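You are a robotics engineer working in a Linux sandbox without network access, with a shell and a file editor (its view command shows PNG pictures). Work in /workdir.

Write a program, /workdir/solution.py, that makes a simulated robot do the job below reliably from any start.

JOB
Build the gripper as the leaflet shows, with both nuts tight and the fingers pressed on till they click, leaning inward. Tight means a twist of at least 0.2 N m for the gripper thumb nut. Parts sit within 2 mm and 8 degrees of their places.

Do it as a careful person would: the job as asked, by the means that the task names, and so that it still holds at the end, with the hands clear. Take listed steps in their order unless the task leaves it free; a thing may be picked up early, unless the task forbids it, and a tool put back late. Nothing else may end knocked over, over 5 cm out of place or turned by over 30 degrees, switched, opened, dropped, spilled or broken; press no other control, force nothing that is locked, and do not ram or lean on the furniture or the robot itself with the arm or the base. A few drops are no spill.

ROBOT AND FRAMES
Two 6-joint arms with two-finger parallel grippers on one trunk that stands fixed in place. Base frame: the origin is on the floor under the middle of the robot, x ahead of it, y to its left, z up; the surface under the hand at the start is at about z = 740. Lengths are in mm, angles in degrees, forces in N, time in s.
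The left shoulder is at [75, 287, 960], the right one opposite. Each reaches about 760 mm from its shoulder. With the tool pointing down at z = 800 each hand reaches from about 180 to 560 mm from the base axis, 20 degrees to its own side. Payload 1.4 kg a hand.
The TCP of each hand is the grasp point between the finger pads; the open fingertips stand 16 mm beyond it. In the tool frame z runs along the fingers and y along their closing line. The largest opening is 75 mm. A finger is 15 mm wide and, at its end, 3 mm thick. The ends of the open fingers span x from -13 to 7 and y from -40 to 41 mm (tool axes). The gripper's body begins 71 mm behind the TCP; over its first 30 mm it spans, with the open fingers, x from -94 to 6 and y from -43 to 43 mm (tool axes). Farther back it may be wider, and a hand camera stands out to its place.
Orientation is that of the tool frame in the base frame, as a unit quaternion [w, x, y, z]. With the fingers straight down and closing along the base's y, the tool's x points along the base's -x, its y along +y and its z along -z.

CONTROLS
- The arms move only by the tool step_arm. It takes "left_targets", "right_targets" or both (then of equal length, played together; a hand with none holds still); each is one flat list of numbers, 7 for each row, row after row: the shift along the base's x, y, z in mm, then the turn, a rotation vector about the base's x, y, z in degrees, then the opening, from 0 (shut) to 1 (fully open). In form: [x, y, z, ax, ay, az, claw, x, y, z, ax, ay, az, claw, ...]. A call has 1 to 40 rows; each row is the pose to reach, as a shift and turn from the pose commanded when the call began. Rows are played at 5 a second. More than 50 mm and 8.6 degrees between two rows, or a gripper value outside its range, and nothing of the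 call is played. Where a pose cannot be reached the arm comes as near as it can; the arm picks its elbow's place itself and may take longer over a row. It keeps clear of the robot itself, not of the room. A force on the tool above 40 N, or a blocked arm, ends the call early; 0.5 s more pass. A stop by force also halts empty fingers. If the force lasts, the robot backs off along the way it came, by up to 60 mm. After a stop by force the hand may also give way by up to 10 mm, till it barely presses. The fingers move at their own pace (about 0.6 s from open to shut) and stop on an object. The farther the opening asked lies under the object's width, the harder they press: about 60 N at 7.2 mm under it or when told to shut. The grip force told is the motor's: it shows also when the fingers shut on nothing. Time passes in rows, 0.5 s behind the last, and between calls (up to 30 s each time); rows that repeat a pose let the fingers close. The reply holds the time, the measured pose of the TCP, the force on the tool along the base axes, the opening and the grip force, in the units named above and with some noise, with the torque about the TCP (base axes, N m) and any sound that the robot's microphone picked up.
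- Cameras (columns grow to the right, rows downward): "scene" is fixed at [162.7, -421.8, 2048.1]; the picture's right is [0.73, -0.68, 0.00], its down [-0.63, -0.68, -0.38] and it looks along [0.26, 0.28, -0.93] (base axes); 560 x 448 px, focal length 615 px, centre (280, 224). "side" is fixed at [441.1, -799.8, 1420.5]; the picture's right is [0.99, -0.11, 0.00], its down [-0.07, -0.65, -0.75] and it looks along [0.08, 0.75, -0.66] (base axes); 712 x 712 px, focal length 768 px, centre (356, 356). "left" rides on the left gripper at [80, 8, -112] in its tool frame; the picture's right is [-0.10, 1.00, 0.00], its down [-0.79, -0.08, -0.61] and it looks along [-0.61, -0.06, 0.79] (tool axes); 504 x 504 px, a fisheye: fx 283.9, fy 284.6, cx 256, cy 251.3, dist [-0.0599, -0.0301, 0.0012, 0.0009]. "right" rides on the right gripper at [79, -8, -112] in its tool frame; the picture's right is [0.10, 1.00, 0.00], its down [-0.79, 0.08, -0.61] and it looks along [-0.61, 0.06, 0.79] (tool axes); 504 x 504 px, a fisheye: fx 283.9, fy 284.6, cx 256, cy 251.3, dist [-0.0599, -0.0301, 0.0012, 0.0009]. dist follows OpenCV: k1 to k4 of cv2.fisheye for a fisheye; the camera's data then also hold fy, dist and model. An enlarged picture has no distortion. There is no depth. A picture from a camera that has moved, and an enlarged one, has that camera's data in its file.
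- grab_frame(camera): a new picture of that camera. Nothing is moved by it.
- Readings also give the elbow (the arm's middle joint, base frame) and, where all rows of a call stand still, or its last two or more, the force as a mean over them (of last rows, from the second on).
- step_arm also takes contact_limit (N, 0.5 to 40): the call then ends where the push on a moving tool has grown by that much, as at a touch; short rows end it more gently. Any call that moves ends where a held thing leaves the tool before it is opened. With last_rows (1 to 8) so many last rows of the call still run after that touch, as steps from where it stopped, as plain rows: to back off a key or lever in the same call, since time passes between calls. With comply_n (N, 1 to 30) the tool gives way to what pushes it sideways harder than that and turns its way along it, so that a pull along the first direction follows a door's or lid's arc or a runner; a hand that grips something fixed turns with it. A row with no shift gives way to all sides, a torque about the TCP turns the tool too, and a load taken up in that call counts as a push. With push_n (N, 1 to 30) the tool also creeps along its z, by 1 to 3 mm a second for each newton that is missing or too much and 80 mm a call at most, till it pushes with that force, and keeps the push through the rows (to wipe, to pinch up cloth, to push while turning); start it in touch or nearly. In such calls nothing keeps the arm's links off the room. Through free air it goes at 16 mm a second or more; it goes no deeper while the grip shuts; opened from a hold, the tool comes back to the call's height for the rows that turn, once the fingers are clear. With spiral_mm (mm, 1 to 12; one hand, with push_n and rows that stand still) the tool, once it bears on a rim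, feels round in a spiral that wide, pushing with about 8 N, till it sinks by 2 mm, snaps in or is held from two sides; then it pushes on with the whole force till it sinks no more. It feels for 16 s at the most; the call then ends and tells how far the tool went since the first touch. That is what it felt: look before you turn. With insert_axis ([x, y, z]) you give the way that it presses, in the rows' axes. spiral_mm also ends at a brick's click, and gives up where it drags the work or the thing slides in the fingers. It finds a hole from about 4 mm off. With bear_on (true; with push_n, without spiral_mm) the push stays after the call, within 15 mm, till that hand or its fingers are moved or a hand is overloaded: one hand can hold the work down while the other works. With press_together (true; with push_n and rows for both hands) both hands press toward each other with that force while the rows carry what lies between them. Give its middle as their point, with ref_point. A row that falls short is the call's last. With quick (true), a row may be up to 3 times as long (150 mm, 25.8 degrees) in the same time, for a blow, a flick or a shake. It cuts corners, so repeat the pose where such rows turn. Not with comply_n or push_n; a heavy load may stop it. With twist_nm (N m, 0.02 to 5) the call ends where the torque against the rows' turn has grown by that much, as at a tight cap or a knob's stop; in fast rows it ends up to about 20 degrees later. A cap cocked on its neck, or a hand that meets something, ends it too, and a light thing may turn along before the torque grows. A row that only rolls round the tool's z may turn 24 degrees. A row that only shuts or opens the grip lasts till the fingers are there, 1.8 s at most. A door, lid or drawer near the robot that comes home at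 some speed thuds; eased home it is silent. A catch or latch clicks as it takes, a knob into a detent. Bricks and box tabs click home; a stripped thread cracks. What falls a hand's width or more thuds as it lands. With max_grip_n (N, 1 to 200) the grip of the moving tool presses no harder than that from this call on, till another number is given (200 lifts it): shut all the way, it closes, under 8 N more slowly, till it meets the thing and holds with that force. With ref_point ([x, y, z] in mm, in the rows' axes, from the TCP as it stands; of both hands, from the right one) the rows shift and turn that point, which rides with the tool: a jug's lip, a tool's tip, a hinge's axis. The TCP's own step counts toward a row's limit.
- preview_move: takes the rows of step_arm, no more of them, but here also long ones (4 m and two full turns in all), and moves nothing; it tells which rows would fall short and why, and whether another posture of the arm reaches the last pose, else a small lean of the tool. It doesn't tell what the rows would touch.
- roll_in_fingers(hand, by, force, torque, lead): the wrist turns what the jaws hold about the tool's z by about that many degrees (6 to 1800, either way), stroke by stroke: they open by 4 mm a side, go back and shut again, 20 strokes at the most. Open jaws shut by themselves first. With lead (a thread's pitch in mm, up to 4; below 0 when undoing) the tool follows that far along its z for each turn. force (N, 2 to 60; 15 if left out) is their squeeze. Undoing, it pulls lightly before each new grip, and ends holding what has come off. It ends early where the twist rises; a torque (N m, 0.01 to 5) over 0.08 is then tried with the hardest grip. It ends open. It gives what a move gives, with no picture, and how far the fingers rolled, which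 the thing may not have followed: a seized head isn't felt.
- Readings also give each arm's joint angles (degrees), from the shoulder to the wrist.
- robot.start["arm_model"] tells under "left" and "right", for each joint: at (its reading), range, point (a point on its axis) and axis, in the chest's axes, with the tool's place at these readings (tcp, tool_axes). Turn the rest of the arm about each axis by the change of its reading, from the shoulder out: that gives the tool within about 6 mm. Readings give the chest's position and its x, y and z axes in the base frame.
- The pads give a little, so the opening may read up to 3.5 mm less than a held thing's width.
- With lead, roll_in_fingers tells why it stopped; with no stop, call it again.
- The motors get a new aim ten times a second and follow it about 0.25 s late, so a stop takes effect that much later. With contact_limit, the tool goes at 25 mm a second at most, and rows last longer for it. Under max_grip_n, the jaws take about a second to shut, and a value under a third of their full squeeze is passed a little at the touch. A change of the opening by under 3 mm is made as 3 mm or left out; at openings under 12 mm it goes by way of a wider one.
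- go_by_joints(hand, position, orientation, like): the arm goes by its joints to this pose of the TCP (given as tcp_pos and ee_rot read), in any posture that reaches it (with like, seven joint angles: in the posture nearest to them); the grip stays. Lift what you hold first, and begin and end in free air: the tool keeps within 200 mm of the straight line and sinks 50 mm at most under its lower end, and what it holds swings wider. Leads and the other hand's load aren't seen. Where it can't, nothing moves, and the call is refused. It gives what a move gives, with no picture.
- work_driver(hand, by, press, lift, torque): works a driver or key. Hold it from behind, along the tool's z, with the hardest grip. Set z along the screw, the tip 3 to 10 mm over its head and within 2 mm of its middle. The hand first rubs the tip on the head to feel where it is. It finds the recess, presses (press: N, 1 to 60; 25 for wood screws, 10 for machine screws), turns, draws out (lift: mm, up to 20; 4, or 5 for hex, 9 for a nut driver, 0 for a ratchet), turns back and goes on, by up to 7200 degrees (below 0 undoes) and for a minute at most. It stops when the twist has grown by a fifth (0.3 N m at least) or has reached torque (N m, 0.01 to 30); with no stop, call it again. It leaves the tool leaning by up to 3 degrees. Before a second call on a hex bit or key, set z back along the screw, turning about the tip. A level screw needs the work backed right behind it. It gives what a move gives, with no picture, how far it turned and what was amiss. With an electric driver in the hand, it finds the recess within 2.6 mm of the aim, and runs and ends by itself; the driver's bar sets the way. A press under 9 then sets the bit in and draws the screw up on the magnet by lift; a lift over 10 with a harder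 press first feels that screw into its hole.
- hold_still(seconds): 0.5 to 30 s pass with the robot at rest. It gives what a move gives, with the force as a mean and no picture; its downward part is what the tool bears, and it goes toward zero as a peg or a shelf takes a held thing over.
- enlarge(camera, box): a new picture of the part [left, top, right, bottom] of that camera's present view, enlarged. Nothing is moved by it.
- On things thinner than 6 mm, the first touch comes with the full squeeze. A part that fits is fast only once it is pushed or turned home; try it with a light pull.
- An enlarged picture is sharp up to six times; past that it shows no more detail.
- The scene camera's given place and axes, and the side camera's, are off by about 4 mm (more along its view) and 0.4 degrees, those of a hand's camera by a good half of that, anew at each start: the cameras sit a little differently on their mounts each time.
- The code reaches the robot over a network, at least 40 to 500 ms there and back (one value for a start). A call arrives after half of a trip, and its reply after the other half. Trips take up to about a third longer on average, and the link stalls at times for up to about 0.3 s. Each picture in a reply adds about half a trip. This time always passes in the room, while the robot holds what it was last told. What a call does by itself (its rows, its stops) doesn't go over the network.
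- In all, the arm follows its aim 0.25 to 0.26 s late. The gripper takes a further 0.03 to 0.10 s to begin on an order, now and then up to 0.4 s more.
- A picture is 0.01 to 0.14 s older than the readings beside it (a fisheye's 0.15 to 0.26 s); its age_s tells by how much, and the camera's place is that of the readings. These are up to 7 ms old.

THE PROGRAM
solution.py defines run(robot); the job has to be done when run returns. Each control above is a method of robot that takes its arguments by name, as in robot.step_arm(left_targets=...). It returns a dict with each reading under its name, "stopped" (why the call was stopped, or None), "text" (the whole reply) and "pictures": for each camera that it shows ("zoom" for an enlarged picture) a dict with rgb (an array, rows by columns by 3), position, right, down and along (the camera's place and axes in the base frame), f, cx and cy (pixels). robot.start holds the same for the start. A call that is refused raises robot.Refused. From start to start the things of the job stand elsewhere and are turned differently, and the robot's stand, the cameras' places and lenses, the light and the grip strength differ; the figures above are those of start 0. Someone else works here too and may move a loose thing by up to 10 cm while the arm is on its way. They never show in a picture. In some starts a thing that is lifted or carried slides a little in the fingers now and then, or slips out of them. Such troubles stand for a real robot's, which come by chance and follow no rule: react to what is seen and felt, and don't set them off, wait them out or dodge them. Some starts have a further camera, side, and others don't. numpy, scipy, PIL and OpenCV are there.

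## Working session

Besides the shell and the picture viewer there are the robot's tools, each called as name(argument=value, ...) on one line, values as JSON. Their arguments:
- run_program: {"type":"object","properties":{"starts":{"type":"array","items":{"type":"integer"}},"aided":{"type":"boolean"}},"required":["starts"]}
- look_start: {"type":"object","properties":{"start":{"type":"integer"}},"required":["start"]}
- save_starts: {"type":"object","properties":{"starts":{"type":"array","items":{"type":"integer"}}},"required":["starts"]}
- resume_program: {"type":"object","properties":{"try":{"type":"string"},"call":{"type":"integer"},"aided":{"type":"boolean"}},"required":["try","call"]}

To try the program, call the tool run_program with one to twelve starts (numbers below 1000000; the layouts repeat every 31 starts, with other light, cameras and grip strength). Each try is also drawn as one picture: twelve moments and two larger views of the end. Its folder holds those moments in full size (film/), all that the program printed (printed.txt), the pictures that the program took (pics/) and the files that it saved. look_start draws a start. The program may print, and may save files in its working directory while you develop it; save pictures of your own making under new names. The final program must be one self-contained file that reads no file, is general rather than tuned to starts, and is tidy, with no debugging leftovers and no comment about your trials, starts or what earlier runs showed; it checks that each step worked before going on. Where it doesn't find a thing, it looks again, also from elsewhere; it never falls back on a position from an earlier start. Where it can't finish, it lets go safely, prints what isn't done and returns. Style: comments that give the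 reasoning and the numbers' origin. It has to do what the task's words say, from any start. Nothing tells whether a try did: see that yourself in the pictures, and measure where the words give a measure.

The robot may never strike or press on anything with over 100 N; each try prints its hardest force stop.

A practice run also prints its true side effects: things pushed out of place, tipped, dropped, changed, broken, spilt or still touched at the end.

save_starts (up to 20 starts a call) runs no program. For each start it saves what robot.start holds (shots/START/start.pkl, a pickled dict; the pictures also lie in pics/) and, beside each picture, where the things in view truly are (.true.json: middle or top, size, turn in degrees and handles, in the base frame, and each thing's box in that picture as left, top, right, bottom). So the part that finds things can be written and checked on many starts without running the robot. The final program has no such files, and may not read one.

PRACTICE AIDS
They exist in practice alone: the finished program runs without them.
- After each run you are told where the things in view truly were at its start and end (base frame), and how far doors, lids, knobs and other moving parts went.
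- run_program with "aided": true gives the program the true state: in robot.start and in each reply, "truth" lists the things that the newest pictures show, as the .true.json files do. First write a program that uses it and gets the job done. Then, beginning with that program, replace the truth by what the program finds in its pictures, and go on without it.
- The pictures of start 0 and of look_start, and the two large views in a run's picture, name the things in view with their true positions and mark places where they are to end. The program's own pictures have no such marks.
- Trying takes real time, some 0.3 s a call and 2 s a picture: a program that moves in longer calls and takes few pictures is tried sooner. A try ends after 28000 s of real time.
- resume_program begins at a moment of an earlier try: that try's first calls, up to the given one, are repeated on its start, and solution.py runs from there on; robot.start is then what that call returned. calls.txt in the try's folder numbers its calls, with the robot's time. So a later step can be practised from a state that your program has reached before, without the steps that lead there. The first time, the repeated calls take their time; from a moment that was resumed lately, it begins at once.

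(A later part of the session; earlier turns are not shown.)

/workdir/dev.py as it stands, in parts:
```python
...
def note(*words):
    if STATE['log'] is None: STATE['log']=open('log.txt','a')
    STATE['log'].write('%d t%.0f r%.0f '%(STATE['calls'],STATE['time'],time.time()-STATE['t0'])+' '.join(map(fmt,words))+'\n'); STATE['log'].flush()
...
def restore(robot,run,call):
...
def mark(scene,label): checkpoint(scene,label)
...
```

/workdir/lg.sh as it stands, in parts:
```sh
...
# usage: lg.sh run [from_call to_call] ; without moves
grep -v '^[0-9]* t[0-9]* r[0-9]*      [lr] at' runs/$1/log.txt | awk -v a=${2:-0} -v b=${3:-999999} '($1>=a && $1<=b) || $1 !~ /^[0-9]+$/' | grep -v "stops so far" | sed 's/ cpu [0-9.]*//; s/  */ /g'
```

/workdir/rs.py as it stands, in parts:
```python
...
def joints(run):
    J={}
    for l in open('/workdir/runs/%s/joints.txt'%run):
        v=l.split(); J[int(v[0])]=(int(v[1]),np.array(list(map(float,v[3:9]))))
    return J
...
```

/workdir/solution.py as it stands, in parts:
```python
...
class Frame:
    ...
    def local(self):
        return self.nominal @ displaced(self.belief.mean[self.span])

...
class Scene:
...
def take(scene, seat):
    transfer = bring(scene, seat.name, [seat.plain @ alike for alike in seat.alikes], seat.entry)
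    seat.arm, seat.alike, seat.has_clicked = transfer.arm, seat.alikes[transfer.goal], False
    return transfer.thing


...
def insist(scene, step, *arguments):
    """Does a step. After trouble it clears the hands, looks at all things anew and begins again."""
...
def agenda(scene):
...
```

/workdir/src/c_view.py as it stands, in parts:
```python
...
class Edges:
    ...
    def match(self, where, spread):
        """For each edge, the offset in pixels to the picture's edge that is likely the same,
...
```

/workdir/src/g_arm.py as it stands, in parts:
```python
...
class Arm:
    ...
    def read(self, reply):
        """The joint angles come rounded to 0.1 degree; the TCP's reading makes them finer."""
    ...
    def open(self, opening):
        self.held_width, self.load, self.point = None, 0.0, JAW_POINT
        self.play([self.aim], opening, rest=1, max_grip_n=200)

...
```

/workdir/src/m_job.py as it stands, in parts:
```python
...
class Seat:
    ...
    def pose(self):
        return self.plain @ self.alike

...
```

```bash
cd /workdir && cat src/l_find.py
```

```text
from k_skill import *
# ---------------------------------------------------------------------------------------------
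# Finding things anew: by their colours and outlines in a view of the table from above, and then
# by their edges
# ---------------------------------------------------------------------------------------------
MAT_COLOUR = np.array([-0.41, 0.12, -0.31])      # red, blue and brightness, as TopView.paint has them
PAINTS = {"body": "light", "servo": "dark", "spacer": "brass", "frame": "blue", "pinion": "brass",
          "slider": "light", "cover": "dark", "nut": "brass", "finger": "light", "tip": "orange"}


def greenness(rgb):
    """Whatever a camera's cast, the mat gets 0.11 to 0.15 more than all else."""
    r, g, b = np.moveaxis(rgb + 1.0, -1, 0)
    return np.where(b < 1.3 * g, (g - r) / (r + g + b + 10), -1)


class TopView:
    """Pictures of one camera, thrown onto the table's plane. Rows run along x, columns along y."""

    def __init__(self, viewer, pictures, low, high, pitch, farthest=np.inf):
        camera = viewer.camera.pose
        self.eye, self.low, self.pitch = camera[:3, 3], np.array(low, float), pitch
        cells = np.stack(np.meshgrid(*(np.arange(n) for n in (high - self.low) / pitch), indexing="ij"), -1)
        self.points = self.point(cells)
        self.rgb, self.seen = np.zeros(self.points.shape, np.float32), np.zeros(cells.shape[:2], bool)
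        ahead = apply(inv(camera), self.points)
        for picture in pictures:
            pixels = picture.project(ahead)
            shown = picture.shows(pixels, 2) & (ahead[..., 2] > 20) & (np.linalg.norm(ahead, axis=-1) < farthest)
            smooth = cv2.GaussianBlur(picture.rgb.astype(np.float32), (0, 0), 0.7)
            self.rgb[shown] = cv2.remap(smooth, pixels.astype(np.float32), None, cv2.INTER_LINEAR)[shown]
            self.seen |= shown
        # The mat fills a good share of each camera's first picture, which tells its colour.
        mat = np.percentile(greenness(cv2.blur(viewer.lens.rgb, (5, 5))), 96)
        self.is_mat = self.seen & (greenness(self.rgb) > mat - 0.055)

    def point(self, cell):
        flat = self.low + self.pitch * np.asarray(cell, float)
        return np.concatenate([flat, np.full(flat.shape[:-1] + (1,), MAT_Z + TRAY_FLOOR)], -1)

    def cells(self, points):
        """Where points of the room show."""
        flat = self.eye[:2] + (points[:, :2] - self.eye[:2]) * (
            (self.eye[2] - MAT_Z - TRAY_FLOOR) / (self.eye[2] - points[:, 2:]))
        return (flat - self.low) / self.pitch

    def outline(self, parts, first=(0, 0), size=None):
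        """For each cell of the view, or of a window in it, which of some (shape, pose) covers it:
        the uppermost, counted from 1."""
        covered = np.zeros(self.seen.shape if size is None else size, np.uint8)
        solids = [(number, apply(place, solid.corners))
                  for number, (shape, place) in enumerate(parts, 1) for solid in shape.solids]
        for number, corners in sorted(solids, key=lambda solid: solid[1][:, 2].max()):
            cells = np.round(16 * (self.cells(corners) - first)[:, ::-1]).astype(np.int32)
            cv2.fillConvexPoly(covered, cv2.convexHull(cells), number, shift=4)
        return covered

    def blank(self, cells, colours):
        """Takes these colours out of some cells and out of their next neighbours."""
        self.paints[(cv2.dilate(np.uint8(cells), np.ones((5, 5))) > 0) & np.isin(self.paints, colours)] = ""

    def paint(self, trays):
        """Sorts the cells by colour. Colours are taken as logarithms and against the trays' beige,
        which takes out the light and the camera's cast; the limits lie between the clusters that
        the parts form in enlarged pictures."""
        r, g, b = np.moveaxis(np.log(self.rgb + 8), -1, 0)
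        colours = np.stack([r - g, b - g, (r + g + b) / 3], -1)
        in_tray = self.seen & (self.outline([(tray.shape, tray.pose) for tray in trays]) > 0)
        colours -= np.median(colours[self.is_mat], 0) - MAT_COLOUR
        is_beige = in_tray & (np.abs(colours[..., :2]).max(-1) < 0.06)
        if is_beige.sum() > 2000:
            colours[..., :2] -= np.median(colours[is_beige], 0)[:2]
        red, blue, bright = np.moveaxis(colours, -1, 0)
        is_mat = (red < -0.22) & (blue < 0.3)
        greyness = blue + 0.3 * red      # nil for beige, for the mat and for blends of the two
        # The light falls off across the table; shadows are left out of the reckoning of that.
        is_plain = is_lit = self.seen & (is_mat | is_beige & (greyness < 0.02))
        plain = bright - MAT_COLOUR[2] * is_mat
        for _ in range(3):
            total, share = (cv2.blur(np.float32(v * is_lit), (201, 201)) for v in (plain, 1))
            light = total / np.maximum(share, 0.01)
            is_lit = is_plain & (plain > light - 0.05)
        bright = bright - light
        rules = {"blue": blue > 0.3,
                 "mat": is_mat,
                 "brass": (blue < -0.2) & (red < -0.55 * blue),
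                 "orange": (blue < -0.2) & (red < -1.8 * blue),
                 "dark": (red > 0.15) | (bright < -0.5) & (greyness > 0.03),
                 "light": (greyness > 0.035) | (bright > 0.12) & (greyness > 0.015) | ~in_tray}
        self.paints = np.select([~self.seen, *rules.values()], ["", *rules], "beige")


def table_of(scene):
    """The corners of the part of the mat on which things may lie."""
    return np.array([200, scene.middle - 560]), np.array([690, scene.middle + 560])


def guess_trays(onlooker, middle=None):
    """The two places where a tray's outline is best filled with something else and ringed by mat.
    At first they stand square; later one may have been pushed to anywhere near their middle."""
    view = TopView(onlooker, [onlooker.shoot()], (200, -800), (850, 800), 4.0)
    other = (view.seen * (1 - 2.0 * view.is_mat)).astype(np.float32)
    offsets = np.stack(np.meshgrid(*[np.arange(-38, 39) * view.pitch] * 2, indexing="ij"), -1)
    most_yaw, aside = (9, 0) if middle is None else (45, view.points[..., 1] - middle)
    yaws, scores = np.arange(-most_yaw, most_yaw + 1, 3.0) - 90, []
    for yaw in yaws:
        outside = (np.abs(offsets @ rot(Z * yaw)[:2, :2]) - SHAPES["tray"].half[:2]).max(-1)
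        pattern = np.where(np.abs(outside) < 14, -np.sign(outside), 0.2 * (outside < 0))
        scores.append(cv2.filter2D(other, -1, pattern.astype(np.float32), borderType=cv2.BORDER_CONSTANT))
    # The trays stand on the mat between the robot's stand and the leaflet.
    is_barred = (np.abs(view.points[..., 0] - 500) > 130) | (np.abs(aside) > 380)
    scores, places = np.array(scores) - 1e4 * is_barred, []
    for _ in range(2):
        k, *cell = np.unravel_index(scores.argmax(), scores.shape)
        places.append(level(*view.point(cell)[:2], MAT_Z, yaws[k]))
        scores[:, np.linalg.norm(view.points - view.point(cell), axis=-1) < 240] = -1e5
    return sorted(places, key=lambda place: -place[1, 3])


def find_middle(scene):
    """The y halfway between the trays. A hand may hide one, so they have to be found 490 mm apart."""
    for onlooker in scene.onlookers:
        left, right = (place[:2, 3] for place in guess_trays(onlooker))
        if norm(left - right - [0, 490]) < 60:
            return (left[1] + right[1]) / 2
    raise NotSeen("the two trays aren't seen")


def colours_of(scene, thing):
    return [PAINTS[t.name] for t in (thing, *scene.children(thing))]


def ground(scene, view, cell, name):
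    """The point under a part whose middle shows in that cell: on the table, or on what is built."""
    far = view.point(cell)
    way = (view.eye - far) / (view.eye - far)[2]
    if not scene.body.is_lost:
        points = far + np.arange(90, 10, -0.5)[:, None] * way - 8 * Z
        hits = np.any([shape.contains(apply(inv(place), points))
                       for shape, place in scene.shapes_of(scene.body, scene.body.pose)], 0)
        if hits.any():
            return points[hits.argmax()]
    return far + way * (scene.floor(far + 8 * way, name) - far[2])


def outline_matches(scene, view, thing, patch):
    """The ways in which the thing may lie in a patch of cells, as (score, pose). The score is near
    1 where its outline is filled with its colour, has none of that round it and covers the patch."""
    cells = np.argwhere(patch)
    middle = ground(scene, view, cells.mean(0), thing.name)
    reach = int(2 * thing.shape.radius / view.pitch) + 30
    first, last = cells.min(0) - reach, cells.max(0) + reach + 1
    paints, patch = (np.pad(a, reach)[first[0] + reach:last[0] + reach, first[1] + reach:last[1] + reach]
                     for a in (view.paints, patch))
    own = np.isin(paints, colours_of(scene, thing))
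    # A slider's shaded sides look like the tray.
    filling = own - 0.6 * (paints == "mat") - (0.1 if thing.name == "slider" else 0.6) * (paints == "beige")
    found = []
    for rest in thing.kind.rests[:1 if thing is scene.body else None]:
        period = 360 / sum((rest @ alike @ inv(rest))[2, 2] > 0.99 for alike in thing.kind.alike)
        ring = []
        for yaw in np.arange(0, period, min(200 / thing.shape.radius, 7.5) if period > 20 else period):
            place = level(*middle, yaw) @ rest
            parts = scene.shapes_of(thing, place)
            spread = view.cells(np.vstack([apply(at, shape.corners) for shape, at in parts]))
            corner, size = np.floor(spread.min(0)).astype(int) - 5, np.ptp(spread, axis=0).astype(int) + 12
            inside = np.float32(view.outline(parts, corner, np.minimum(size, last - first)) > 0)
            if not 0.3 * inside.sum() < len(cells) < 5 * inside.sum():
                continue
            around = cv2.dilate(inside, np.ones((9, 9))) - cv2.dilate(inside, np.ones((3, 3)))
            filled, spilled, covered = (cv2.matchTemplate(np.float32(values), pattern, cv2.TM_CCORR)
                                        for values, pattern in ((filling, inside), (own, around), (patch, inside)))
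            scores = 0.6 * (filled - 0.7 * spilled) / inside.sum() + 0.4 * covered / len(cells)
            best = np.unravel_index(scores.argmax(), scores.shape)
            # The nearer a part is to the eye, the less it has to move for a cell.
            nearness = (view.eye - apply(place, thing.shape.middle))[2] / (view.eye[2] - MAT_Z - TRAY_FLOOR)
            ring.append((scores.max(), shifted(place, np.r_[first + best - corner, 0] * view.pitch * nearness)))
        peaks = [match for k, match in enumerate(ring)
                 if match[0] >= max(ring[k - 1][0], ring[(k + 1) % len(ring)][0], 0.4)]
        found += sorted(peaks, key=lambda match: -match[0])[:int(np.ceil(period / 70))]
    return found


class Relief:
    """The heights of all that a fallen part may have come to lie on, in cells of 1 mm."""

    def __init__(self, scene):
        self.low, high = table_of(scene)
        self.heights = np.full(np.int32(high - self.low), MAT_Z, np.float32)
        for tray in scene.trays:
            self.cover(apply(tray.pose, RIM.corners))
            self.cover(apply(tray.pose, RIM.holes[0].corners * [1, 1, 0] + Z * TRAY_FLOOR))
        parts = [(RAILS, scene.trays[1].pose)] + [(thing.shape, thing.pose) for thing in scene.things]
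        solids = [apply(place, solid.corners) for shape, place in parts for solid in shape.solids]
        for corners in sorted(solids, key=lambda corners: corners[:, 2].max()):
            self.cover(corners)

    def cells(self, points):
        return np.int32(np.clip(points[:, :2] - self.low + 0.5, 0, np.array(self.heights.shape) - 1))

    def cover(self, corners):
        cv2.fillConvexPoly(self.heights, cv2.convexHull(self.cells(corners)[:, ::-1].copy()), corners[:, 2].max())

    def prop(self, thing, place):
        """Lets a thing down there and tips it for as long as that lets its weight sink. Tells by
        how much this ends higher, and the pose."""
        weight = apply(place, thing.kind.weight_at)

        def laid(turn):
            points = apply(turned(place, turn, weight), thing.shape.skin)
            return (self.heights[tuple(self.cells(points).T)] - points[:, 2]).max(), tuple(turn)

        best = laid(np.zeros(3))
        for _ in range(20 * (best[0] > 2)):
            best = min(best, *(laid(best[1] + rot(Z * way) @ X * 2) for way in range(0, 360, 20)))
        return best[0], shifted(turned(place, best[1], weight), Z * best[0])

    def leaning(self, thing, place, eye):
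        """The pose in which a thing that seems to lie flat there is in fact propped up on something
        else, and so nearer to the eye. None if nothing is under it."""
        if self.prop(thing, place)[0] > 2:
            ray = eye - place[:3, 3]
            tries = [(mm, *self.prop(thing, shifted(place, ray * [1, 1, 0] * mm / ray[2]))) for mm in (3, 7, 11)]
            return min(tries, key=lambda one: abs(one[0] - one[1]))[2]


def examine(scene, viewer, view, things, patch):
    """What a patch may be. Tells an enlarged picture of it, and for some names (merit, pose)."""
    matches = [(score, thing, place) for thing in things
               for score, place in outline_matches(scene, view, thing, patch)]
    if not matches:
        return None, {}
    matches.sort(key=lambda match: -match[0])
    top, thing, place = matches[0]
    middle, radius = apply(place, thing.shape.middle), thing.shape.radius
    picture = viewer.zoom(middle + (radius + 12) * np.vstack([np.eye(3), -np.eye(3)]))
    merits, relief = {}, Relief(scene)
    for score, thing, flat in matches[:16]:
        if score < top - 0.25 or norm(apply(flat, thing.shape.middle) - middle) > radius:
            continue
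        for place, tilt in ((flat, 0.3), (relief.leaning(thing, flat, view.eye), 4)):
            if place is None:
                continue
            axes = carried(pose(turn=place[:3, :3].T))
            doubt = axes @ doubts(2, 2, 0.3, tilt, tilt, 200 / thing.shape.radius) @ axes.T
            fit = locate([picture], inv(viewer.camera.pose) @ place, scene.shapes_of(thing, np.eye(4)),
                         [], doubt, thing.shape.middle)
            place = viewer.camera.pose @ fit.where
            overlap = -clearance([(thing.shape, place)], scene.obstacles(thing), 0)
            # Where it is hard to tell, a part is taken to stand upright and free, as nearly all come.
            merit = (fit.quality + 0.5 * score + 0.05 * (flat[2, 2] > 0.99) - 0.1 * (flat[2, 2] < -0.99)
                     - 0.01 * tilt - 0.1 * (overlap > 2.5))
            note("    hyp", thing.name, score, fit.quality, fit.count, place[:3, 3], place[2, :3], yaw_of(place), tilt, overlap, merit)
            if fit.quality > 0.4 and merit > merits.get(thing.name, (0.7,))[0]:
                merits[thing.name] = merit, place
    return picture, merits


def search(scene, viewer, view):
    """Looks for the lost parts among the patches of colour that no known thing accounts for."""
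    if view.is_mat.sum() < 2000:
        return
    view.paint(scene.trays)
    known = [thing for thing in scene.things if not (thing.parent is scene.body and scene.body.is_lost)]
    expected = np.array([""] + [PAINTS[thing.name] for thing in known])[
        view.outline([(thing.shape, thing.pose) for thing in known])]
    for colour in set(PAINTS.values()):
        view.blank(expected == colour, [colour])
    lost, sites = scene.lost, []
    for colour in dict.fromkeys(PAINTS[thing.name] for thing in lost):
        things = {thing.name: thing for thing in lost if PAINTS[thing.name] == colour}
        colours = [c for thing in things.values() for c in colours_of(scene, thing)]
        tried = np.zeros(view.seen.shape, bool)
        for _ in range(25):
            left = cv2.medianBlur(np.uint8(np.isin(view.paints, colours) & ~tried), 3)
            left = cv2.morphologyEx(left, cv2.MORPH_OPEN, np.ones((3, 3)))
            count, labels, stats, _ = cv2.connectedComponentsWithStats(left)
            areas = stats[1:, cv2.CC_STAT_AREA] * view.pitch ** 2
            if count < 2 or areas.max() < 70:      # a third of what a spacer covers
                break
            patch = labels == areas.argmax() + 1
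            note("  patch", colour, areas.max(), view.point(np.argwhere(patch).mean(0)))
            picture, merits = examine(scene, viewer, view, things.values(), patch)
            if merits:
                sites.append((picture, merits))
                name = max(merits, key=lambda name: merits[name][0])
                view.blank(view.outline(scene.shapes_of(things[name], merits[name][1])), ["light", "dark", *colours])
            else:
                tried |= patch
    worth = np.array([[merits.get(thing.name, (0,))[0] for _, merits in sites] for thing in lost])
    for row, column in zip(*linear_sum_assignment(worth, maximize=True)) if sites else ():
        if worth[row, column]:
            thing, (picture, merits) = lost[row], sites[column]
            place = merits[thing.name][1]
            flat = resting(thing, place, scene.floor(apply(place, thing.shape.middle), thing.name))
            is_propped = np.abs(gap(flat, place)[2:]).max() > 3
            thing.lay(place if is_propped else flat, 15, 4)
            thing.blur(is_propped * thing.in_own_axes(doubts(0, 0, 2, 4, 4, 0), place[:3, 3]))
            if not scene.measure(viewer.camera, [picture], thing, scene.children(thing)):
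                thing.lose()
            note("FOUND", thing.name, worth[row, column], thing.pose[:3, 3], thing.pose[2, :3], yaw_of(thing.pose))


def search_from_hand(scene, arm):
    view = TopView(arm, [arm.shoot()], *table_of(scene), 1.0, farthest=520)
    search(scene, arm, view)


def viewpoint(arm, point, height, unlike=None):
    """The easiest upright tool pose over a point, turned well away from another pose if so asked."""
    tools = np.array([within_reach(arm, level(*point[:2], height, yaw) @ pose(turn=rot(Y * 180)))
                      for yaw in range(0, 360, 15)])
    costs = arm.strain(tools) + np.linalg.norm(tools[:, :2, 3] - point[:2], axis=1) / 10
    heading = arm.pose[:3, 0] if unlike is None else -unlike[:3, 0]
    costs -= 2 * tools[:, :3, 0] @ heading
    return tools[costs.argmin()] if np.isfinite(costs.min()) else None


def find_trays(scene):
    for onlooker in scene.onlookers:
        if any(tray.is_lost for tray in scene.trays):
            for tray, place in zip(scene.trays, guess_trays(onlooker, scene.middle)):
                if tray.is_lost:
                    tray.lay(place, 15, 3)
                    picture = onlooker.zoom(corners_of(tray, 20))
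                    tray.is_lost = not scene.measure(onlooker.camera, [picture], tray, least=0.35)


def survey(scene):
    """Checks that all loose things lie where they are thought to, and looks for those that don't."""
    for arm in scene.arms:
        park(scene, arm)
    first = scene.onlookers[0]
    for thing in scene.trays + scene.children(None):
        if not thing.is_lost and not scene.measure(first.camera, [first.zoom(corners_of(thing, 25))], thing,
                                                   scene.children(thing), thing.sliding(4, 6), LEAST_QUALITY):
            thing.lose()
    find_trays(scene)
    low, high = table_of(scene)
    points = np.array(list(product(*map(np.linspace, low, high, (25, 55)), [MAT_Z])))
    for onlooker in scene.onlookers:
        if scene.lost:
            search(scene, onlooker, TopView(onlooker, onlooker.tiles(points), low, high, 1.0))


def search_with_hands(scene):
    """From over the place where a lost part was last, and then from over all the table."""
    low, high = table_of(scene)
    low, high = low + [100, 200], high - [190, 200]
    last = [np.clip(thing.pose[:2, 3], low, high) for thing in scene.lost if thing.pose[2, 3] > 0]
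    for point in last + list(product((high[0], low[0]), np.linspace(low[1], high[1], 5))):
        arm = scene.arms[int(point[1] < 0)]
        tool = viewpoint(arm, np.array(point), 930)
        if scene.lost and tool is not None:
            park(scene, arm.other)
            travel(scene, arm, tool, MOST_OPENING)
            search_from_hand(scene, arm)
```

```bash
cd /workdir && cat > sol_cover.py <<'E'
import sys; sys.path.insert(0,'/workdir')
from dev import *
@guarded
def run(robot):
    sc=Scene(robot); agenda(sc)
    insist(sc,get_ready); insist(sc,fetch_body); mark(sc,'cover')
    def step(sc):
        th=take(sc,sc.seats['cover',1]); note('GOT',th.local[:3,3],sc.seats['cover',1].arm.width)
    insist(sc,step)
E
cp sol_cover.py solution.py
```

```text
(no output)
```

run_program(starts=[6201], aided=true)

```text
start 6201: the program ran to its end; ended at 251 s after 183 calls; force stops 0; side effects: gr cover is still touched; picture: runs/045_start6201/film.png
truly, at the start (base frame, mm): gripper body middle [468.0, -120.0, 784.0], turned -74.0 degrees; servo motor middle [545.0, 80.0, 770.0], turned -90.0 degrees; guide frame middle [618.0, 145.0, 752.0], turned -90.0 degrees; brass pinion middle [546.0, 130.0, 749.0], turned -90.0 degrees; slotted cover middle [622.0, -345.0, 755.0], turned -90.0 degrees; brass spacer middle [545.0, 225.0, 750.0], turned -90.0 degrees; toothed slider middle [479.0, 166.0, 759.0], turned -90.0 degrees; rubber fingertip middle [540.0, -240.0, 757.0], turned -174.0 degrees; brass spacer middle [477.0, 225.0, 750.0], turned -90.0 degrees; toothed slider middle [479.0, 78.0, 759.0], turned -90.0 degrees; rubber fingertip middle [477.0, -350.0, 757.0], turned -90.0 degrees; gripper thumb nut middle [522.0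, -401.0, 751.0], turned 162.0 degrees; gripper finger middle [521.0, -312.0, 754.0], turned -90.0 degrees; gripper thumb nut middle [566.0, -410.0, 751.0], turned -100.0 degrees; gripper finger middle [453.0, -290.0, 754.0], turned 167.0 degrees; gripper drive tray middle [550.0, 145.0, 746.0], turned -90.0 degrees
truly, at the end (base frame, mm): gripper body middle [311.0, 5.0, 784.0], turned 89.0 degrees; servo motor middle [545.0, 80.0, 770.0], turned -90.0 degrees; guide frame middle [618.0, 145.0, 752.0], turned -90.0 degrees; brass pinion middle [546.0, 130.0, 749.0], turned -90.0 degrees; slotted cover middle [320.0, -196.0, 771.0], turned -180.0 degrees; brass spacer middle [545.0, 225.0, 750.0], turned -90.0 degrees; toothed slider middle [479.0, 166.0, 759.0], turned -90.0 degrees; rubber fingertip middle [538.0, -239.0, 757.0], turned -175.0 degrees; brass spacer middle [477.0, 225.0, 750.0], turned -90.0 degrees; toothed slider middle [479.0, 78.0, 759.0], turned -90.0 degrees; rubber fingertip middle [477.0, -350.0, 757.0], turned -90.0 degrees; gripper thumb nut middle [522.0, -401.0, 751.0], turned 162.0 degrees; gripper finger middle [521.0, -312.0, 754.0], turned -90.0 degrees; gripper thumb nut middle [566.0, -410.0, 751.0], turned -100.0 degrees; gripper finger middle [453.0, -290.0, 754.0], turned 167.0 degrees; gripper finger tray middle [550.0, -345.0, 746.0], turned -90.0 degrees
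calls 183 real 241 cpu 29
```

```bash
cd /workdir && a=$(grep -n "CHECKPOINT.*cover" runs/045_start6201/log.txt | head -1 | cut -d: -f1); tail -n +$a runs/045_start6201/log.txt | grep -v "stops so far" | sed 's/ cpu [0-9.]*//; s/  */ /g; s/ T \[.*//; s/ aim+ \[[^]]*\]//' | cut -c1-200 | head -60
```

```text
110 t155 r142 CHECKPOINT 110 cover
110 t155 r146 PLAN cover right cost 30.53 width 21.50 goal None tilt 10.00 10.00
110 t155 r146 way 0
111 t165 r151 r at [611.40 -367.10 807.63] moved [294.03 -359.47 -57.22 2.04 -11.84 0.24] lead [-2.60 1.05 -7.73] p 0.0 w 38.0 F [0.40 0.90 0.80]
113 t167 r153 m28 cover +0 q 0.67 n 264 d [13.19 4.69 -0.10 -0.13 -0.02 -0.20] sd [0.15 0.20 0.32] sw -0.3%
114 t168 r154 r at [613.47 -367.25 799.00] moved [2.68 0.33 -8.57 -0.02 -0.08 -0.28] lead [0.33 2.75 -7.29] p 0.0 w 38.0 F [-4.70 0.30 1.10]
115 t169 r154 r at [618.42 -363.04 789.52] moved [4.95 4.21 -9.48 -0.03 -0.69 0.43] lead [0.46 1.84 -5.80] p 0.0 w 38.0 F [-1.90 -1.00 1.50]
116 t170 r155 r at [618.17 -362.11 779.07] moved [-0.25 0.93 -10.45 0.01 1.16 0.08] lead [1.80 1.71 -1.32] p 0.0 w 38.0 F [-0.10 -0.50 0.00]
117 t172 r156 r at [624.72 -361.75 778.29] moved [6.55 0.36 -0.78 -0.03 -1.50 0.07] lead [0.50 1.55 -0.02] p 0.0 w 38.0 F [-2.90 -1.60 0.40]
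119 t173 r158 m29 cover +0 q 0.69 n 253 d [5.89 -0.43 0.22 -0.15 0.30 0.07] sd [0.13 0.16 0.22] sw -0.4%
120 t175 r158 r at [618.11 -364.10 776.42] moved [2.18 0.43 -0.38 0.01 0.07 -0.03] lead [0.33 0.59 -3.27] p 0.0 w 38.0 F [-2.60 -1.00 1.50]
121 t176 r159 r at [624.83 -364.79 772.41] moved [6.72 -0.68 -4.01 -0.06 -1.48 0.06] lead [-1.31 0.27 -2.86] p 3.4 w 38.0 F [6.80 -0.30 -0.20]
122 t177 r160 r at [619.74 -364.45 765.55] moved [-5.09 0.34 -6.87 0.04 1.43 -0.00] lead [0.86 -0.36 1.90] p 0.0 w 38.0 F [-5.70 0.90 -0.10]
123 t178 r161 r at [624.47 -364.44 763.68] moved [4.73 0.01 -1.86 -0.04 -1.28 -0.01] lead [1.13 -0.92 3.34] p 0.0 w 38.0 F [9.90 -1.00 -0.50]
124 t179 r162 r at [621.82 -364.80 766.46] moved [-2.65 -0.36 2.78 0.02 0.58 -0.03] lead [-0.15 -0.48 -0.06] p 0.0 w 38.0 F [-11.70 0.60 1.90]
125 t180 r163 r at [626.00 -365.40 765.73] moved [4.18 -0.60 -0.73 -0.05 -0.80 0.07] lead [-0.05 0.21 2.24] p 0.0 w 38.0 F [12.20 0.60 -2.60]
126 t181 r163 r at [624.11 -364.85 771.64] moved [-1.90 0.55 5.91 0.02 0.23 -0.06] lead [0.73 -0.65 7.14] p 0.0 w 38.0 F [11.50 -1.60 -2.70]
127 t182 r164 r at [621.73 -364.95 769.17] moved [-2.38 -0.11 -2.47 0.01 0.13 -0.00] lead [-0.26 -0.72 -3.29] p 0.0 w 38.0 F [-13.70 1.30 1.20]
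128 t183 r165 r at [620.79 -365.22 764.71] moved [-0.93 -0.26 -4.46 0.02 0.81 0.00] lead [2.41 -0.48 0.49] p 0.0 w 38.0 F [-9.20 0.60 0.80]
129 t184 r165 r at [623.72 -364.50 766.68] moved [2.93 0.72 1.97 -0.01 -0.79 0.02] lead [1.10 -1.17 5.65] p 0.0 w 38.0 F [10.90 -1.30 -2.00]
130 t186 r168 r at [622.82 -364.73 767.99] moved [-0.90 -0.23 1.31 -0.02 -0.10 0.08] lead [1.93 -0.46 3.97] p 0.0 w 21.4 F [-8.00 0.60 -1.30]
131 t188 r170 r at [619.58 -364.64 769.54] moved [-3.23 0.09 1.54 0.04 1.05 -0.08] lead [3.93 -0.62 9.95] p 0.0 w 21.4 F [-2.10 -0.20 -1.60]
132 t189 r171 r at [618.69 -364.58 772.47] moved [-0.90 0.06 2.94 0.00 0.27 0.01] lead [4.40 -0.88 15.46] p 0.0 w 21.4 F [13.70 -1.20 -4.30]
133 t190 r172 r at [613.25 -364.71 782.78] moved [-5.43 -0.13 10.31 0.02 1.05 0.06] lead [7.61 -0.53 17.16] p 0.0 w 21.4 F [3.90 -0.60 -3.20]
134 t191 r173 r at [621.31 -364.99 808.89] moved [8.06 -0.28 26.11 -0.12 -4.49 -0.08] lead [3.50 -0.03 6.55] p 0.0 w 21.4 F [-11.10 0.70 -2.20]
136 t193 r176 m30 cover +0 held q 0.75 n 230 d [0.72 -0.13 -3.06 -0.43 5.12 -0.58] sd [0.12 0.17 0.30] sw 0.1%
136 t193 r176 way 0
137 t199 r183 r at [314.62 -166.05 786.90] moved [-303.53 198.50 -26.16 3.75 2.45 -89.49] lead [-0.63 -1.82 -2.00] p 0.0 w 21.4 F [-1.90 -1.20 1.10]
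139 t201 r186 m31 cover +0 held q 0.73 n 232 d [0.01 0.00 0.05 -0.04 -0.16 0.06] sd [0.12 0.09 0.23] sw 0.1%
140 t202 r188 r at [314.89 -166.51 779.24] moved [0.38 -0.51 -7.66 -0.19 0.05 -0.04] lead [-2.34 -3.43 -2.44] p 0.0 w 21.4 F [-0.60 0.60 1.20]
141 t203 r189 r at [312.05 -168.50 770.92] moved [-2.84 -1.98 -8.32 -0.26 0.13 0.04] lead [-0.97 -3.08 -2.02] p 0.0 w 21.4 F [0.40 -0.10 1.10]
142 t204 r191 r at [311.68 -169.05 767.89] moved [-0.36 -0.55 -3.03 -0.26 0.19 0.04] lead [-0.18 -2.80 -2.43] p 0.0 w 21.4 F [0.60 -0.10 0.10]
143 t206 r192 r at [311.60 -169.11 766.64] moved [-0.08 -0.06 -1.25 -0.04 0.09 -0.00] lead [0.48 -2.63 -2.79] p 0.0 w 21.4 F [-0.40 -0.80 0.60]
144 t207 r193 r at [312.32 -168.96 765.19] moved [0.72 0.15 -1.45 0.06 -0.16 0.01] lead [-0.42 -2.62 -2.76] p 0.0 w 21.4 F [0.70 0.80 -0.60]
145 t208 r194 r at [312.56 -168.92 763.92] moved [0.24 0.04 -1.27 0.00 -0.02 -0.05] lead [-0.68 -2.51 -2.95] p 0.0 w 21.4 F [0.00 -0.30 0.30]
146 t209 r195 r at [312.77 -168.81 761.86] moved [0.21 0.11 -2.06 0.02 -0.02 0.01] lead [-0.89 -2.71 -2.36] p 0.0 w 21.4 F [0.40 0.40 0.70]
147 t210 r197 r at [312.54 -168.91 760.54] moved [-0.23 -0.11 -1.32 0.03 -0.06 -0.00] lead [-0.89 -2.74 -2.54] p 0.0 w 21.4 F [1.20 0.00 0.50]
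148 t211 r198 r at [312.70 -168.94 759.89] moved [0.16 -0.03 -0.65 -0.02 0.04 -0.00] lead [-0.94 -2.42 -3.35] p 0.0 w 21.4 F [-1.20 0.40 1.50]
149 t212 r199 r at [312.71 -168.78 759.88] moved [0.01 0.16 -0.01 -0.01 0.01 -0.00] lead [-0.83 -2.72 -4.75] p 0.2 w 21.4 F [-3.00 -1.70 2.70]
150 t213 r200 r at [313.45 -168.45 760.10] moved [0.74 0.33 0.22 -0.03 0.06 0.00] lead [-1.30 -2.82 -6.05] p 1.5 w 21.4 F [-2.40 -2.20 5.20]
151 t214 r202 r at [313.45 -168.38 760.16] moved [0.01 0.07 0.06 -0.02 0.04 -0.01] lead [-1.33 -3.00 -7.47] p 2.7 w 21.4 F [-3.00 -2.10 6.70]
152 t215 r203 r at [313.34 -168.26 760.16] moved [-0.11 0.12 0.00 -0.01 -0.00 -0.06] lead [-1.26 -3.26 -8.92] p 4.1 w 21.4 F [-2.50 -0.70 6.40]
153 t216 r204 r at [311.89 -168.46 760.91] moved [-1.45 -0.20 0.75 -0.19 0.34 0.09] lead [-0.15 -3.04 -3.10] p 5.6 w 21.4 F [-3.30 -1.70 2.60]
154 t218 r206 r at [311.82 -173.64 762.71] moved [-0.08 -5.18 1.81 -1.70 0.09 0.05] lead [-0.26 2.84 -5.31] p 0.0 w 38.2 F [-1.90 -2.70 3.20]
155 t219 r207 r at [311.82 -173.20 763.79] moved [-0.00 0.44 1.07 0.13 -0.26 -0.15] lead [1.87 4.36 3.74] p 0.0 w 38.4 F [4.70 1.80 -3.70]
156 t220 r209 r at [312.82 -170.25 773.73] moved [1.00 2.95 9.94 0.66 -0.72 -0.23] lead [0.10 2.56 2.76] p 0.0 w 38.4 F [2.00 -0.60 -3.10]
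157 t221 r210 r at [310.56 -169.34 779.98] moved [-2.26 0.91 6.25 0.04 0.15 0.09] lead [1.21 2.32 2.86] p 0.0 w 38.4 F [2.80 1.80 -2.30]
158 t222 r211 r at [311.24 -168.20 789.39] moved [0.68 1.14 9.41 -0.58 0.96 0.06] lead [2.47 4.06 4.35] p 0.0 w 38.4 F [4.10 0.70 -3.30]
160 t223 r213 m32 cover +0 q 0.74 n 316 d [1.43 -0.45 1.71 -0.12 0.13 0.47] sd [0.18 0.14 0.28] sw -0.7%
160 t223 r213 PLAN cover right cost 0.90 width 58.00 goal 0 tilt 0.01 0.01
160 t223 r213 way 0
161 t227 r216 r at [338.34 -187.38 780.17] moved [26.08 -21.19 -7.84 11.97 0.41 0.18] lead [2.14 0.01 2.70] p 0.0 w 74.3 F [2.80 2.40 -2.70]
163 t228 r218 m33 cover +0 q 0.73 n 316 d [0.67 -0.11 -0.55 -0.06 0.08 -0.09] sd [0.15 0.13 0.24] sw -0.7%
164 t230 r219 r at [339.73 -187.34 773.00] moved [1.53 0.59 -7.71 0.44 0.05 0.01] lead [-1.59 -2.27 -3.64] p 0.0 w 74.3 F [-1.00 0.90 2.50]
165 t231 r220 r at [340.73 -188.87 768.64] moved [0.99 -1.53 -4.37 -0.02 0.06 -0.11] lead [-1.64 -1.56 -3.57] p 0.0 w 74.3 F [0.70 0.90 1.50]
166 t232 r221 r at [340.38 -188.98 766.91] moved [-0.35 -0.11 -1.73 -0.04 0.17 -0.01] lead [-0.91 -1.38 -3.58] p 0.0 w 74.3 F [0.50 0.40 1.40]
168 t234 r223 m34 cover +0 q 0.71 n 317 d [-0.01 0.12 -0.34 0.01 0.14 -0.01] sd [0.13 0.11 0.19] sw -0.7%
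169 t235 r225 r at [340.94 -189.49 762.13] moved [0.24 0.15 -5.11 -0.04 0.12 -0.01] lead [-0.46 -1.18 -3.26] p 0.0 w 74.3 F [-1.30 0.00 1.10]
170 t236 r226 r at [340.66 -189.60 760.93] moved [-0.28 -0.11 -1.20 -0.02 0.07 0.00] lead [0.16 -0.90 -3.83] p 0.0 w 74.3 F [-1.70 0.10 1.50]
171 t237 r227 r at [340.81 -189.80 759.60] moved [0.15 -0.20 -1.33 0.00 0.04 0.04] lead [0.65 -0.42 -2.99] p 0.0 w 74.3 F [-1.60 -0.10 1.50]
```

```bash
cd /workdir && awk '$1>=111 && $1<=137' runs/045_start6201/joints.txt | cut -d' ' -f1,4-15; ls runs/045_start6201/ck; cat > t20.py <<'E'
from dev import *
import glob
for run in ['045_start6201']:
    for ck in sorted(glob.glob('runs/%s/ck/*.pkl'%run)):
        sc=restore(None,run,int(ck[-9:-4]))
        arm=sc.arms[1]
        fl=sc.belief.mean[arm.span].reshape(9,6)
        print(ck,arm.q,arm.offsets); print([ (fl[j,3:]@arm.chain.axes[j]).round(2) for j in range(6)], fl[7], fl[8])
        print([(t.name,t.pose[:3,3].round(1)) for t in sc.things if t.name in('cover','frame','body')],[t.pose[:3,3].round(1) for t in sc.trays])
E
python t20.py
```

```text
111 -3.893 68.212 39.602 67.591 89.776 -90.490 -3.898 68.237 41.223 66.511 89.458 -90.840
114 -3.613 69.767 38.512 67.037 89.889 -90.103 -3.365 70.060 39.568 65.674 89.739 -90.080
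115 -3.149 71.020 38.305 65.286 89.899 -90.084 -2.982 71.820 38.001 64.909 89.804 -89.778
116 -3.043 73.800 34.918 67.020 89.932 -90.073 -2.882 73.256 36.346 65.429 89.838 -89.687
117 -2.994 74.085 34.785 65.388 89.910 -90.088 -2.849 73.623 35.731 64.562 89.844 -89.657
120 -2.920 76.207 30.795 67.292 89.888 -90.000 -2.865 75.386 33.231 65.216 89.860 -89.686
121 -3.054 77.189 30.028 66.063 89.805 -90.107 -3.014 77.154 30.731 65.656 89.869 -90.073
122 -2.999 78.037 29.626 66.609 89.909 -90.087 -3.033 77.298 30.731 65.827 89.904 -90.102
123 -2.957 77.871 30.414 64.937 89.986 -90.068 -3.066 77.356 30.731 64.742 89.917 -90.144
124 -3.081 77.393 30.620 65.325 89.896 -90.080 -3.117 77.349 30.731 65.288 89.942 -90.204
125 -3.204 78.421 29.107 65.291 89.826 -90.195 -3.141 77.396 30.731 64.441 89.966 -90.239
126 -3.062 77.174 29.986 65.612 89.983 -90.088 -3.116 76.032 30.731 65.570 90.013 -90.222
127 -3.130 75.757 33.410 64.235 89.941 -90.101 -3.174 77.432 30.731 65.834 90.043 -90.281
128 -3.198 77.923 30.135 65.936 89.879 -90.129 -3.174 77.647 30.689 65.017 90.078 -90.294
129 -2.980 77.611 30.315 65.601 89.897 -90.075 -3.084 76.672 30.989 65.347 89.928 -90.024
130 -3.060 76.362 32.480 64.489 89.889 -90.171 -3.084 76.672 30.989 65.347 89.928 -90.024
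131 -3.048 77.064 30.734 66.365 89.923 -90.096 -3.089 75.880 30.989 66.080 89.927 -90.025
132 -3.034 77.061 30.011 67.368 89.916 -90.105 -3.101 74.917 30.989 66.929 89.916 -90.029
133 -3.114 75.434 30.505 69.336 89.891 -90.181 -3.124 73.371 30.989 68.488 89.898 -90.038
134 -3.151 68.081 40.085 62.993 89.887 -90.112 -3.134 68.124 38.620 63.675 89.889 -90.043
137 27.503 31.934 112.627 46.201 99.709 30.394 27.574 32.331 112.724 46.126 100.357 30.768
00110.pkl
00183.pkl
runs/045_start6201/ck/00110.pkl [ 51.13  42.89  72.79  72.83  90.09 -35.48] [ 1.65 -3.05  4.79 -7.69  0.42 -1.62]
[np.float64(1.5), np.float64(-3.01), np.float64(2.79), np.float64(-6.52), np.float64(-0.14), np.float64(-1.53)] [ 0.    0.14 -0.1   0.15 -0.03  0.  ] [ 0.12  0.04  0.05 -0.02  0.05  0.02]
[('body', array([320.3,   1.4, 739.7])), ('frame', array([627.7, 153. , 744. ])), ('cover', array([ 634.1, -338.3,  752. ]))] [array([560.3, 153.8, 740. ]), array([ 562.6, -338.6,  740. ])]
runs/045_start6201/ck/00183.pkl [ 17.37  31.73 112.78  42.8   90.    20.  ] [ 1.52 -1.84  1.36 -5.84 -0.03 -1.79]
[np.float64(1.24), np.float64(2.63), np.float64(-3.07), np.float64(-5.78), np.float64(-0.45), np.float64(-1.24)] [ 0.    0.    0.06  0.92 -0.    0.  ] [ 0.1  -0.01 -0.08 -0.19  0.1  -0.02]
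[('body', array([324.2,   4.9, 739.7])), ('frame', array([632.5, 154.1, 744. ])), ('cover', array([ 338.2, -190.4,  769.4]))] [array([565. , 154.7, 740. ]), array([ 568.3, -338.1,  740. ])]
```

```bash
cd /workdir && cat > st1.py <<'E'
import glob,re,sys,numpy as np
rows=[]
for r in sorted(glob.glob('runs/0[3-4]*')):
    try: L=open(r+'/log.txt').read().split('\n'); J={int(l.split()[0]):list(map(float,l.split()[3:15])) for l in open(r+'/joints.txt')}
    except Exception: continue
    for i,l in enumerate(L):
        if ' PLAN ' in l:
            w=l.split(); name=w[4]
            # moves till the jaws shut
            ms=[]; 
            for m in L[i+1:]:
                g=re.match(r'(\d+) .* [lr] at \[(.*?)\] moved \[(.*?)\].* w (\S+) F',m)
                if ' PLAN ' in m or 'TROUBLE' in m: break
                if g:
                    wd=float(g[4]); 
                    if len(ms)>2 and wd<ms[-1][2]-3: ms.append((int(g[1]),np.array(g[3].split(),float),wd,g[2])); break
                    ms.append((int(g[1]),np.array(g[3].split(),float),wd,g[2]))
            if len(ms)>4 and ms[-1][0] in J:
                el=J[ms[-1][0]][2]
                wob=np.mean([np.hypot(*m[1][:2]) for m in ms[-6:-1]])
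                rows.append((el,r[5:],name,w[5],w[7],w[9],w[-2],len(ms),round(wob,2),ms[-1][2],ms[-1][3]))
rows.sort()
for x in rows[:45]: print('%.1f'%x[0],*x[1:])
els=np.array([x[0] for x in rows]); wob=np.array([x[8] for x in rows])
for a,b in ((20,30),(30,34),(34,38),(38,42),(42,48),(48,60),(60,140)):
    s=(els>=a)&(els<b); print(a,b,s.sum(),wob[s].mean().round(2) if s.any() else '', np.percentile(wob[s],90).round(2) if s.any() else '')
E
python st1.py
```

```text
32.5 045_start6201 cover right 30.53 21.50 10.00 16 2.51 21.4 622.82 -364.73 767.99
34.0 043_start5017 servo left 10.96 20.00 10.00 19 0.92 19.5 538.34 98.82 785.20
34.8 031_start1004 servo left 7.16 20.00 0.02 16 4.16 19.4 549.24 103.99 793.12
35.5 039_start1062 nut right 2.92 25.30 0.01 12 0.77 24.8 569.53 -162.80 768.92
36.9 037_start1022 tip right 8.77 21.00 19.98 17 0.85 19.9 577.70 -106.01 769.35
37.5 043_start5004 frame left 12.19 58.00 10.78 19 2.54 57.8 607.97 210.08 772.58
38.5 039_start1062 servo left 10.27 20.00 9.99 14 0.76 19.2 558.40 165.35 790.83
38.6 039_start1063 cover right 24.64 21.50 4.03 14 1.44 21.0 593.08 -264.26 763.43
38.7 039_start1060 cover right 27.02 21.50 7.02 12 1.42 21.1 604.86 -312.65 767.32
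38.7 039_start1073 finger right 5.57 20.00 0.01 16 1.17 19.0 548.48 -77.51 780.41
38.7 039_start1068 servo left 3.69 20.00 0.00 15 1.5 19.3 549.01 181.27 790.00
39.3 039_start1073 nut right 30.87 25.30 30.00 15 0.72 24.7 584.36 -53.16 766.58
39.5 031_start1005 finger right 28.85 6.00 30.00 16 2.37 5.0 559.56 -278.16 763.85
39.6 043_start5004 cover right 27.82 21.50 7.02 14 1.69 21.2 602.57 -258.94 765.67
39.8 031_start1005 cover right 25.85 21.50 7.02 14 2.49 21.4 600.89 -265.35 770.76
40.2 037_start1045 cover right 24.68 21.50 4.01 20 2.8 21.2 594.33 -273.20 764.44
40.3 043_start14 servo left 3.64 20.00 0.02 18 0.79 19.3 548.39 180.42 791.94
40.4 037_start1041 cover right 27.41 21.50 7.01 14 0.49 21.4 607.64 -272.83 766.89
40.5 039_start1062 cover right 27.76 21.50 7.00 13 1.04 21.3 604.81 -273.63 767.55
40.6 035_start1010 cover right 27.30 21.50 7.00 17 1.15 21.3 606.88 -269.85 766.95
40.9 043_start5004 tip right 1.92 21.00 0.03 17 0.94 19.8 521.53 -216.74 763.76
41.1 037_start1020 cover right 27.15 21.50 7.01 16 1.36 21.1 606.54 -259.25 765.09
41.1 030_start996 cover right 26.45 21.50 6.99 14 1.74 21.3 602.15 -270.35 766.90
41.5 043_start5004 finger right 29.48 6.00 30.00 16 3.13 5.0 561.37 -273.18 762.93
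41.6 039_start1060 servo left 14.38 20.00 20.00 21 3.19 19.2 550.21 86.69 792.40
41.8 031_start1005 tip right 1.44 21.00 0.01 14 0.55 19.7 517.98 -222.92 764.13
41.8 043_start2046 tip right 2.24 21.00 0.03 13 1.77 19.9 536.27 -350.68 770.60
42.1 030_start1002 servo left 5.44 20.00 0.04 17 1.41 19.3 548.52 176.68 785.95
42.5 039_start1061 cover right 27.06 21.50 7.01 14 0.72 21.3 601.30 -214.68 765.81
42.7 036_start1013 frame left 18.17 6.60 4.07 14 1.04 6.4 590.50 248.57 771.89
42.8 043_start5017 cover right 27.51 21.50 7.03 16 1.99 21.4 605.57 -323.95 764.85
42.9 037_start1045 servo left 13.58 20.00 20.00 20 1.38 19.5 547.39 98.27 786.79
43.0 037_start1019 tip right 4.29 13.00 0.03 20 0.83 11.7 556.96 -132.32 771.61
43.1 035_start1010 frame left 17.78 6.60 4.00 11 1.08 6.3 590.35 246.09 772.78
43.2 043_start5004 tip right 3.54 21.00 10.00 16 1.07 19.8 568.13 -301.43 768.85
43.7 031_start1005 nut right 0.05 25.30 0.00 11 0.85 24.5 567.37 -385.74 766.85
43.7 035_start1013 finger right 2.14 20.00 0.02 19 1.57 19.1 546.85 -175.57 781.11
43.8 031_start1004 cover right 27.08 21.50 7.02 16 0.91 21.1 605.40 -325.90 767.54
43.9 043_start5004 servo left 9.17 20.00 10.00 19 0.81 19.0 549.29 140.30 791.07
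44.0 037_start1020 servo left 8.11 20.00 10.00 16 3.07 19.2 548.85 137.92 790.51
44.1 039_start1068 finger right 36.95 6.00 10.00 16 1.02 5.0 567.92 -223.53 765.42
44.2 037_start1019 cover right 26.05 21.50 7.00 12 1.34 21.1 597.48 -215.75 769.29
44.3 035_start1013 cover right 26.90 21.50 7.02 15 3.89 20.9 604.33 -266.98 770.81
44.4 039_start1073 spacer left 1.76 16.00 0.00 16 2.22 14.8 556.69 426.13 766.32
44.5 039_start1073 frame left 19.41 6.60 7.01 14 0.74 6.5 599.87 346.95 767.80
20 30 0  
30 34 1 2.51 2.51
34 38 5 1.85 3.51
38 42 21 1.55 2.8
42 48 55 1.48 2.62
48 60 165 1.83 2.33
60 140 374 1.2 1.57
```

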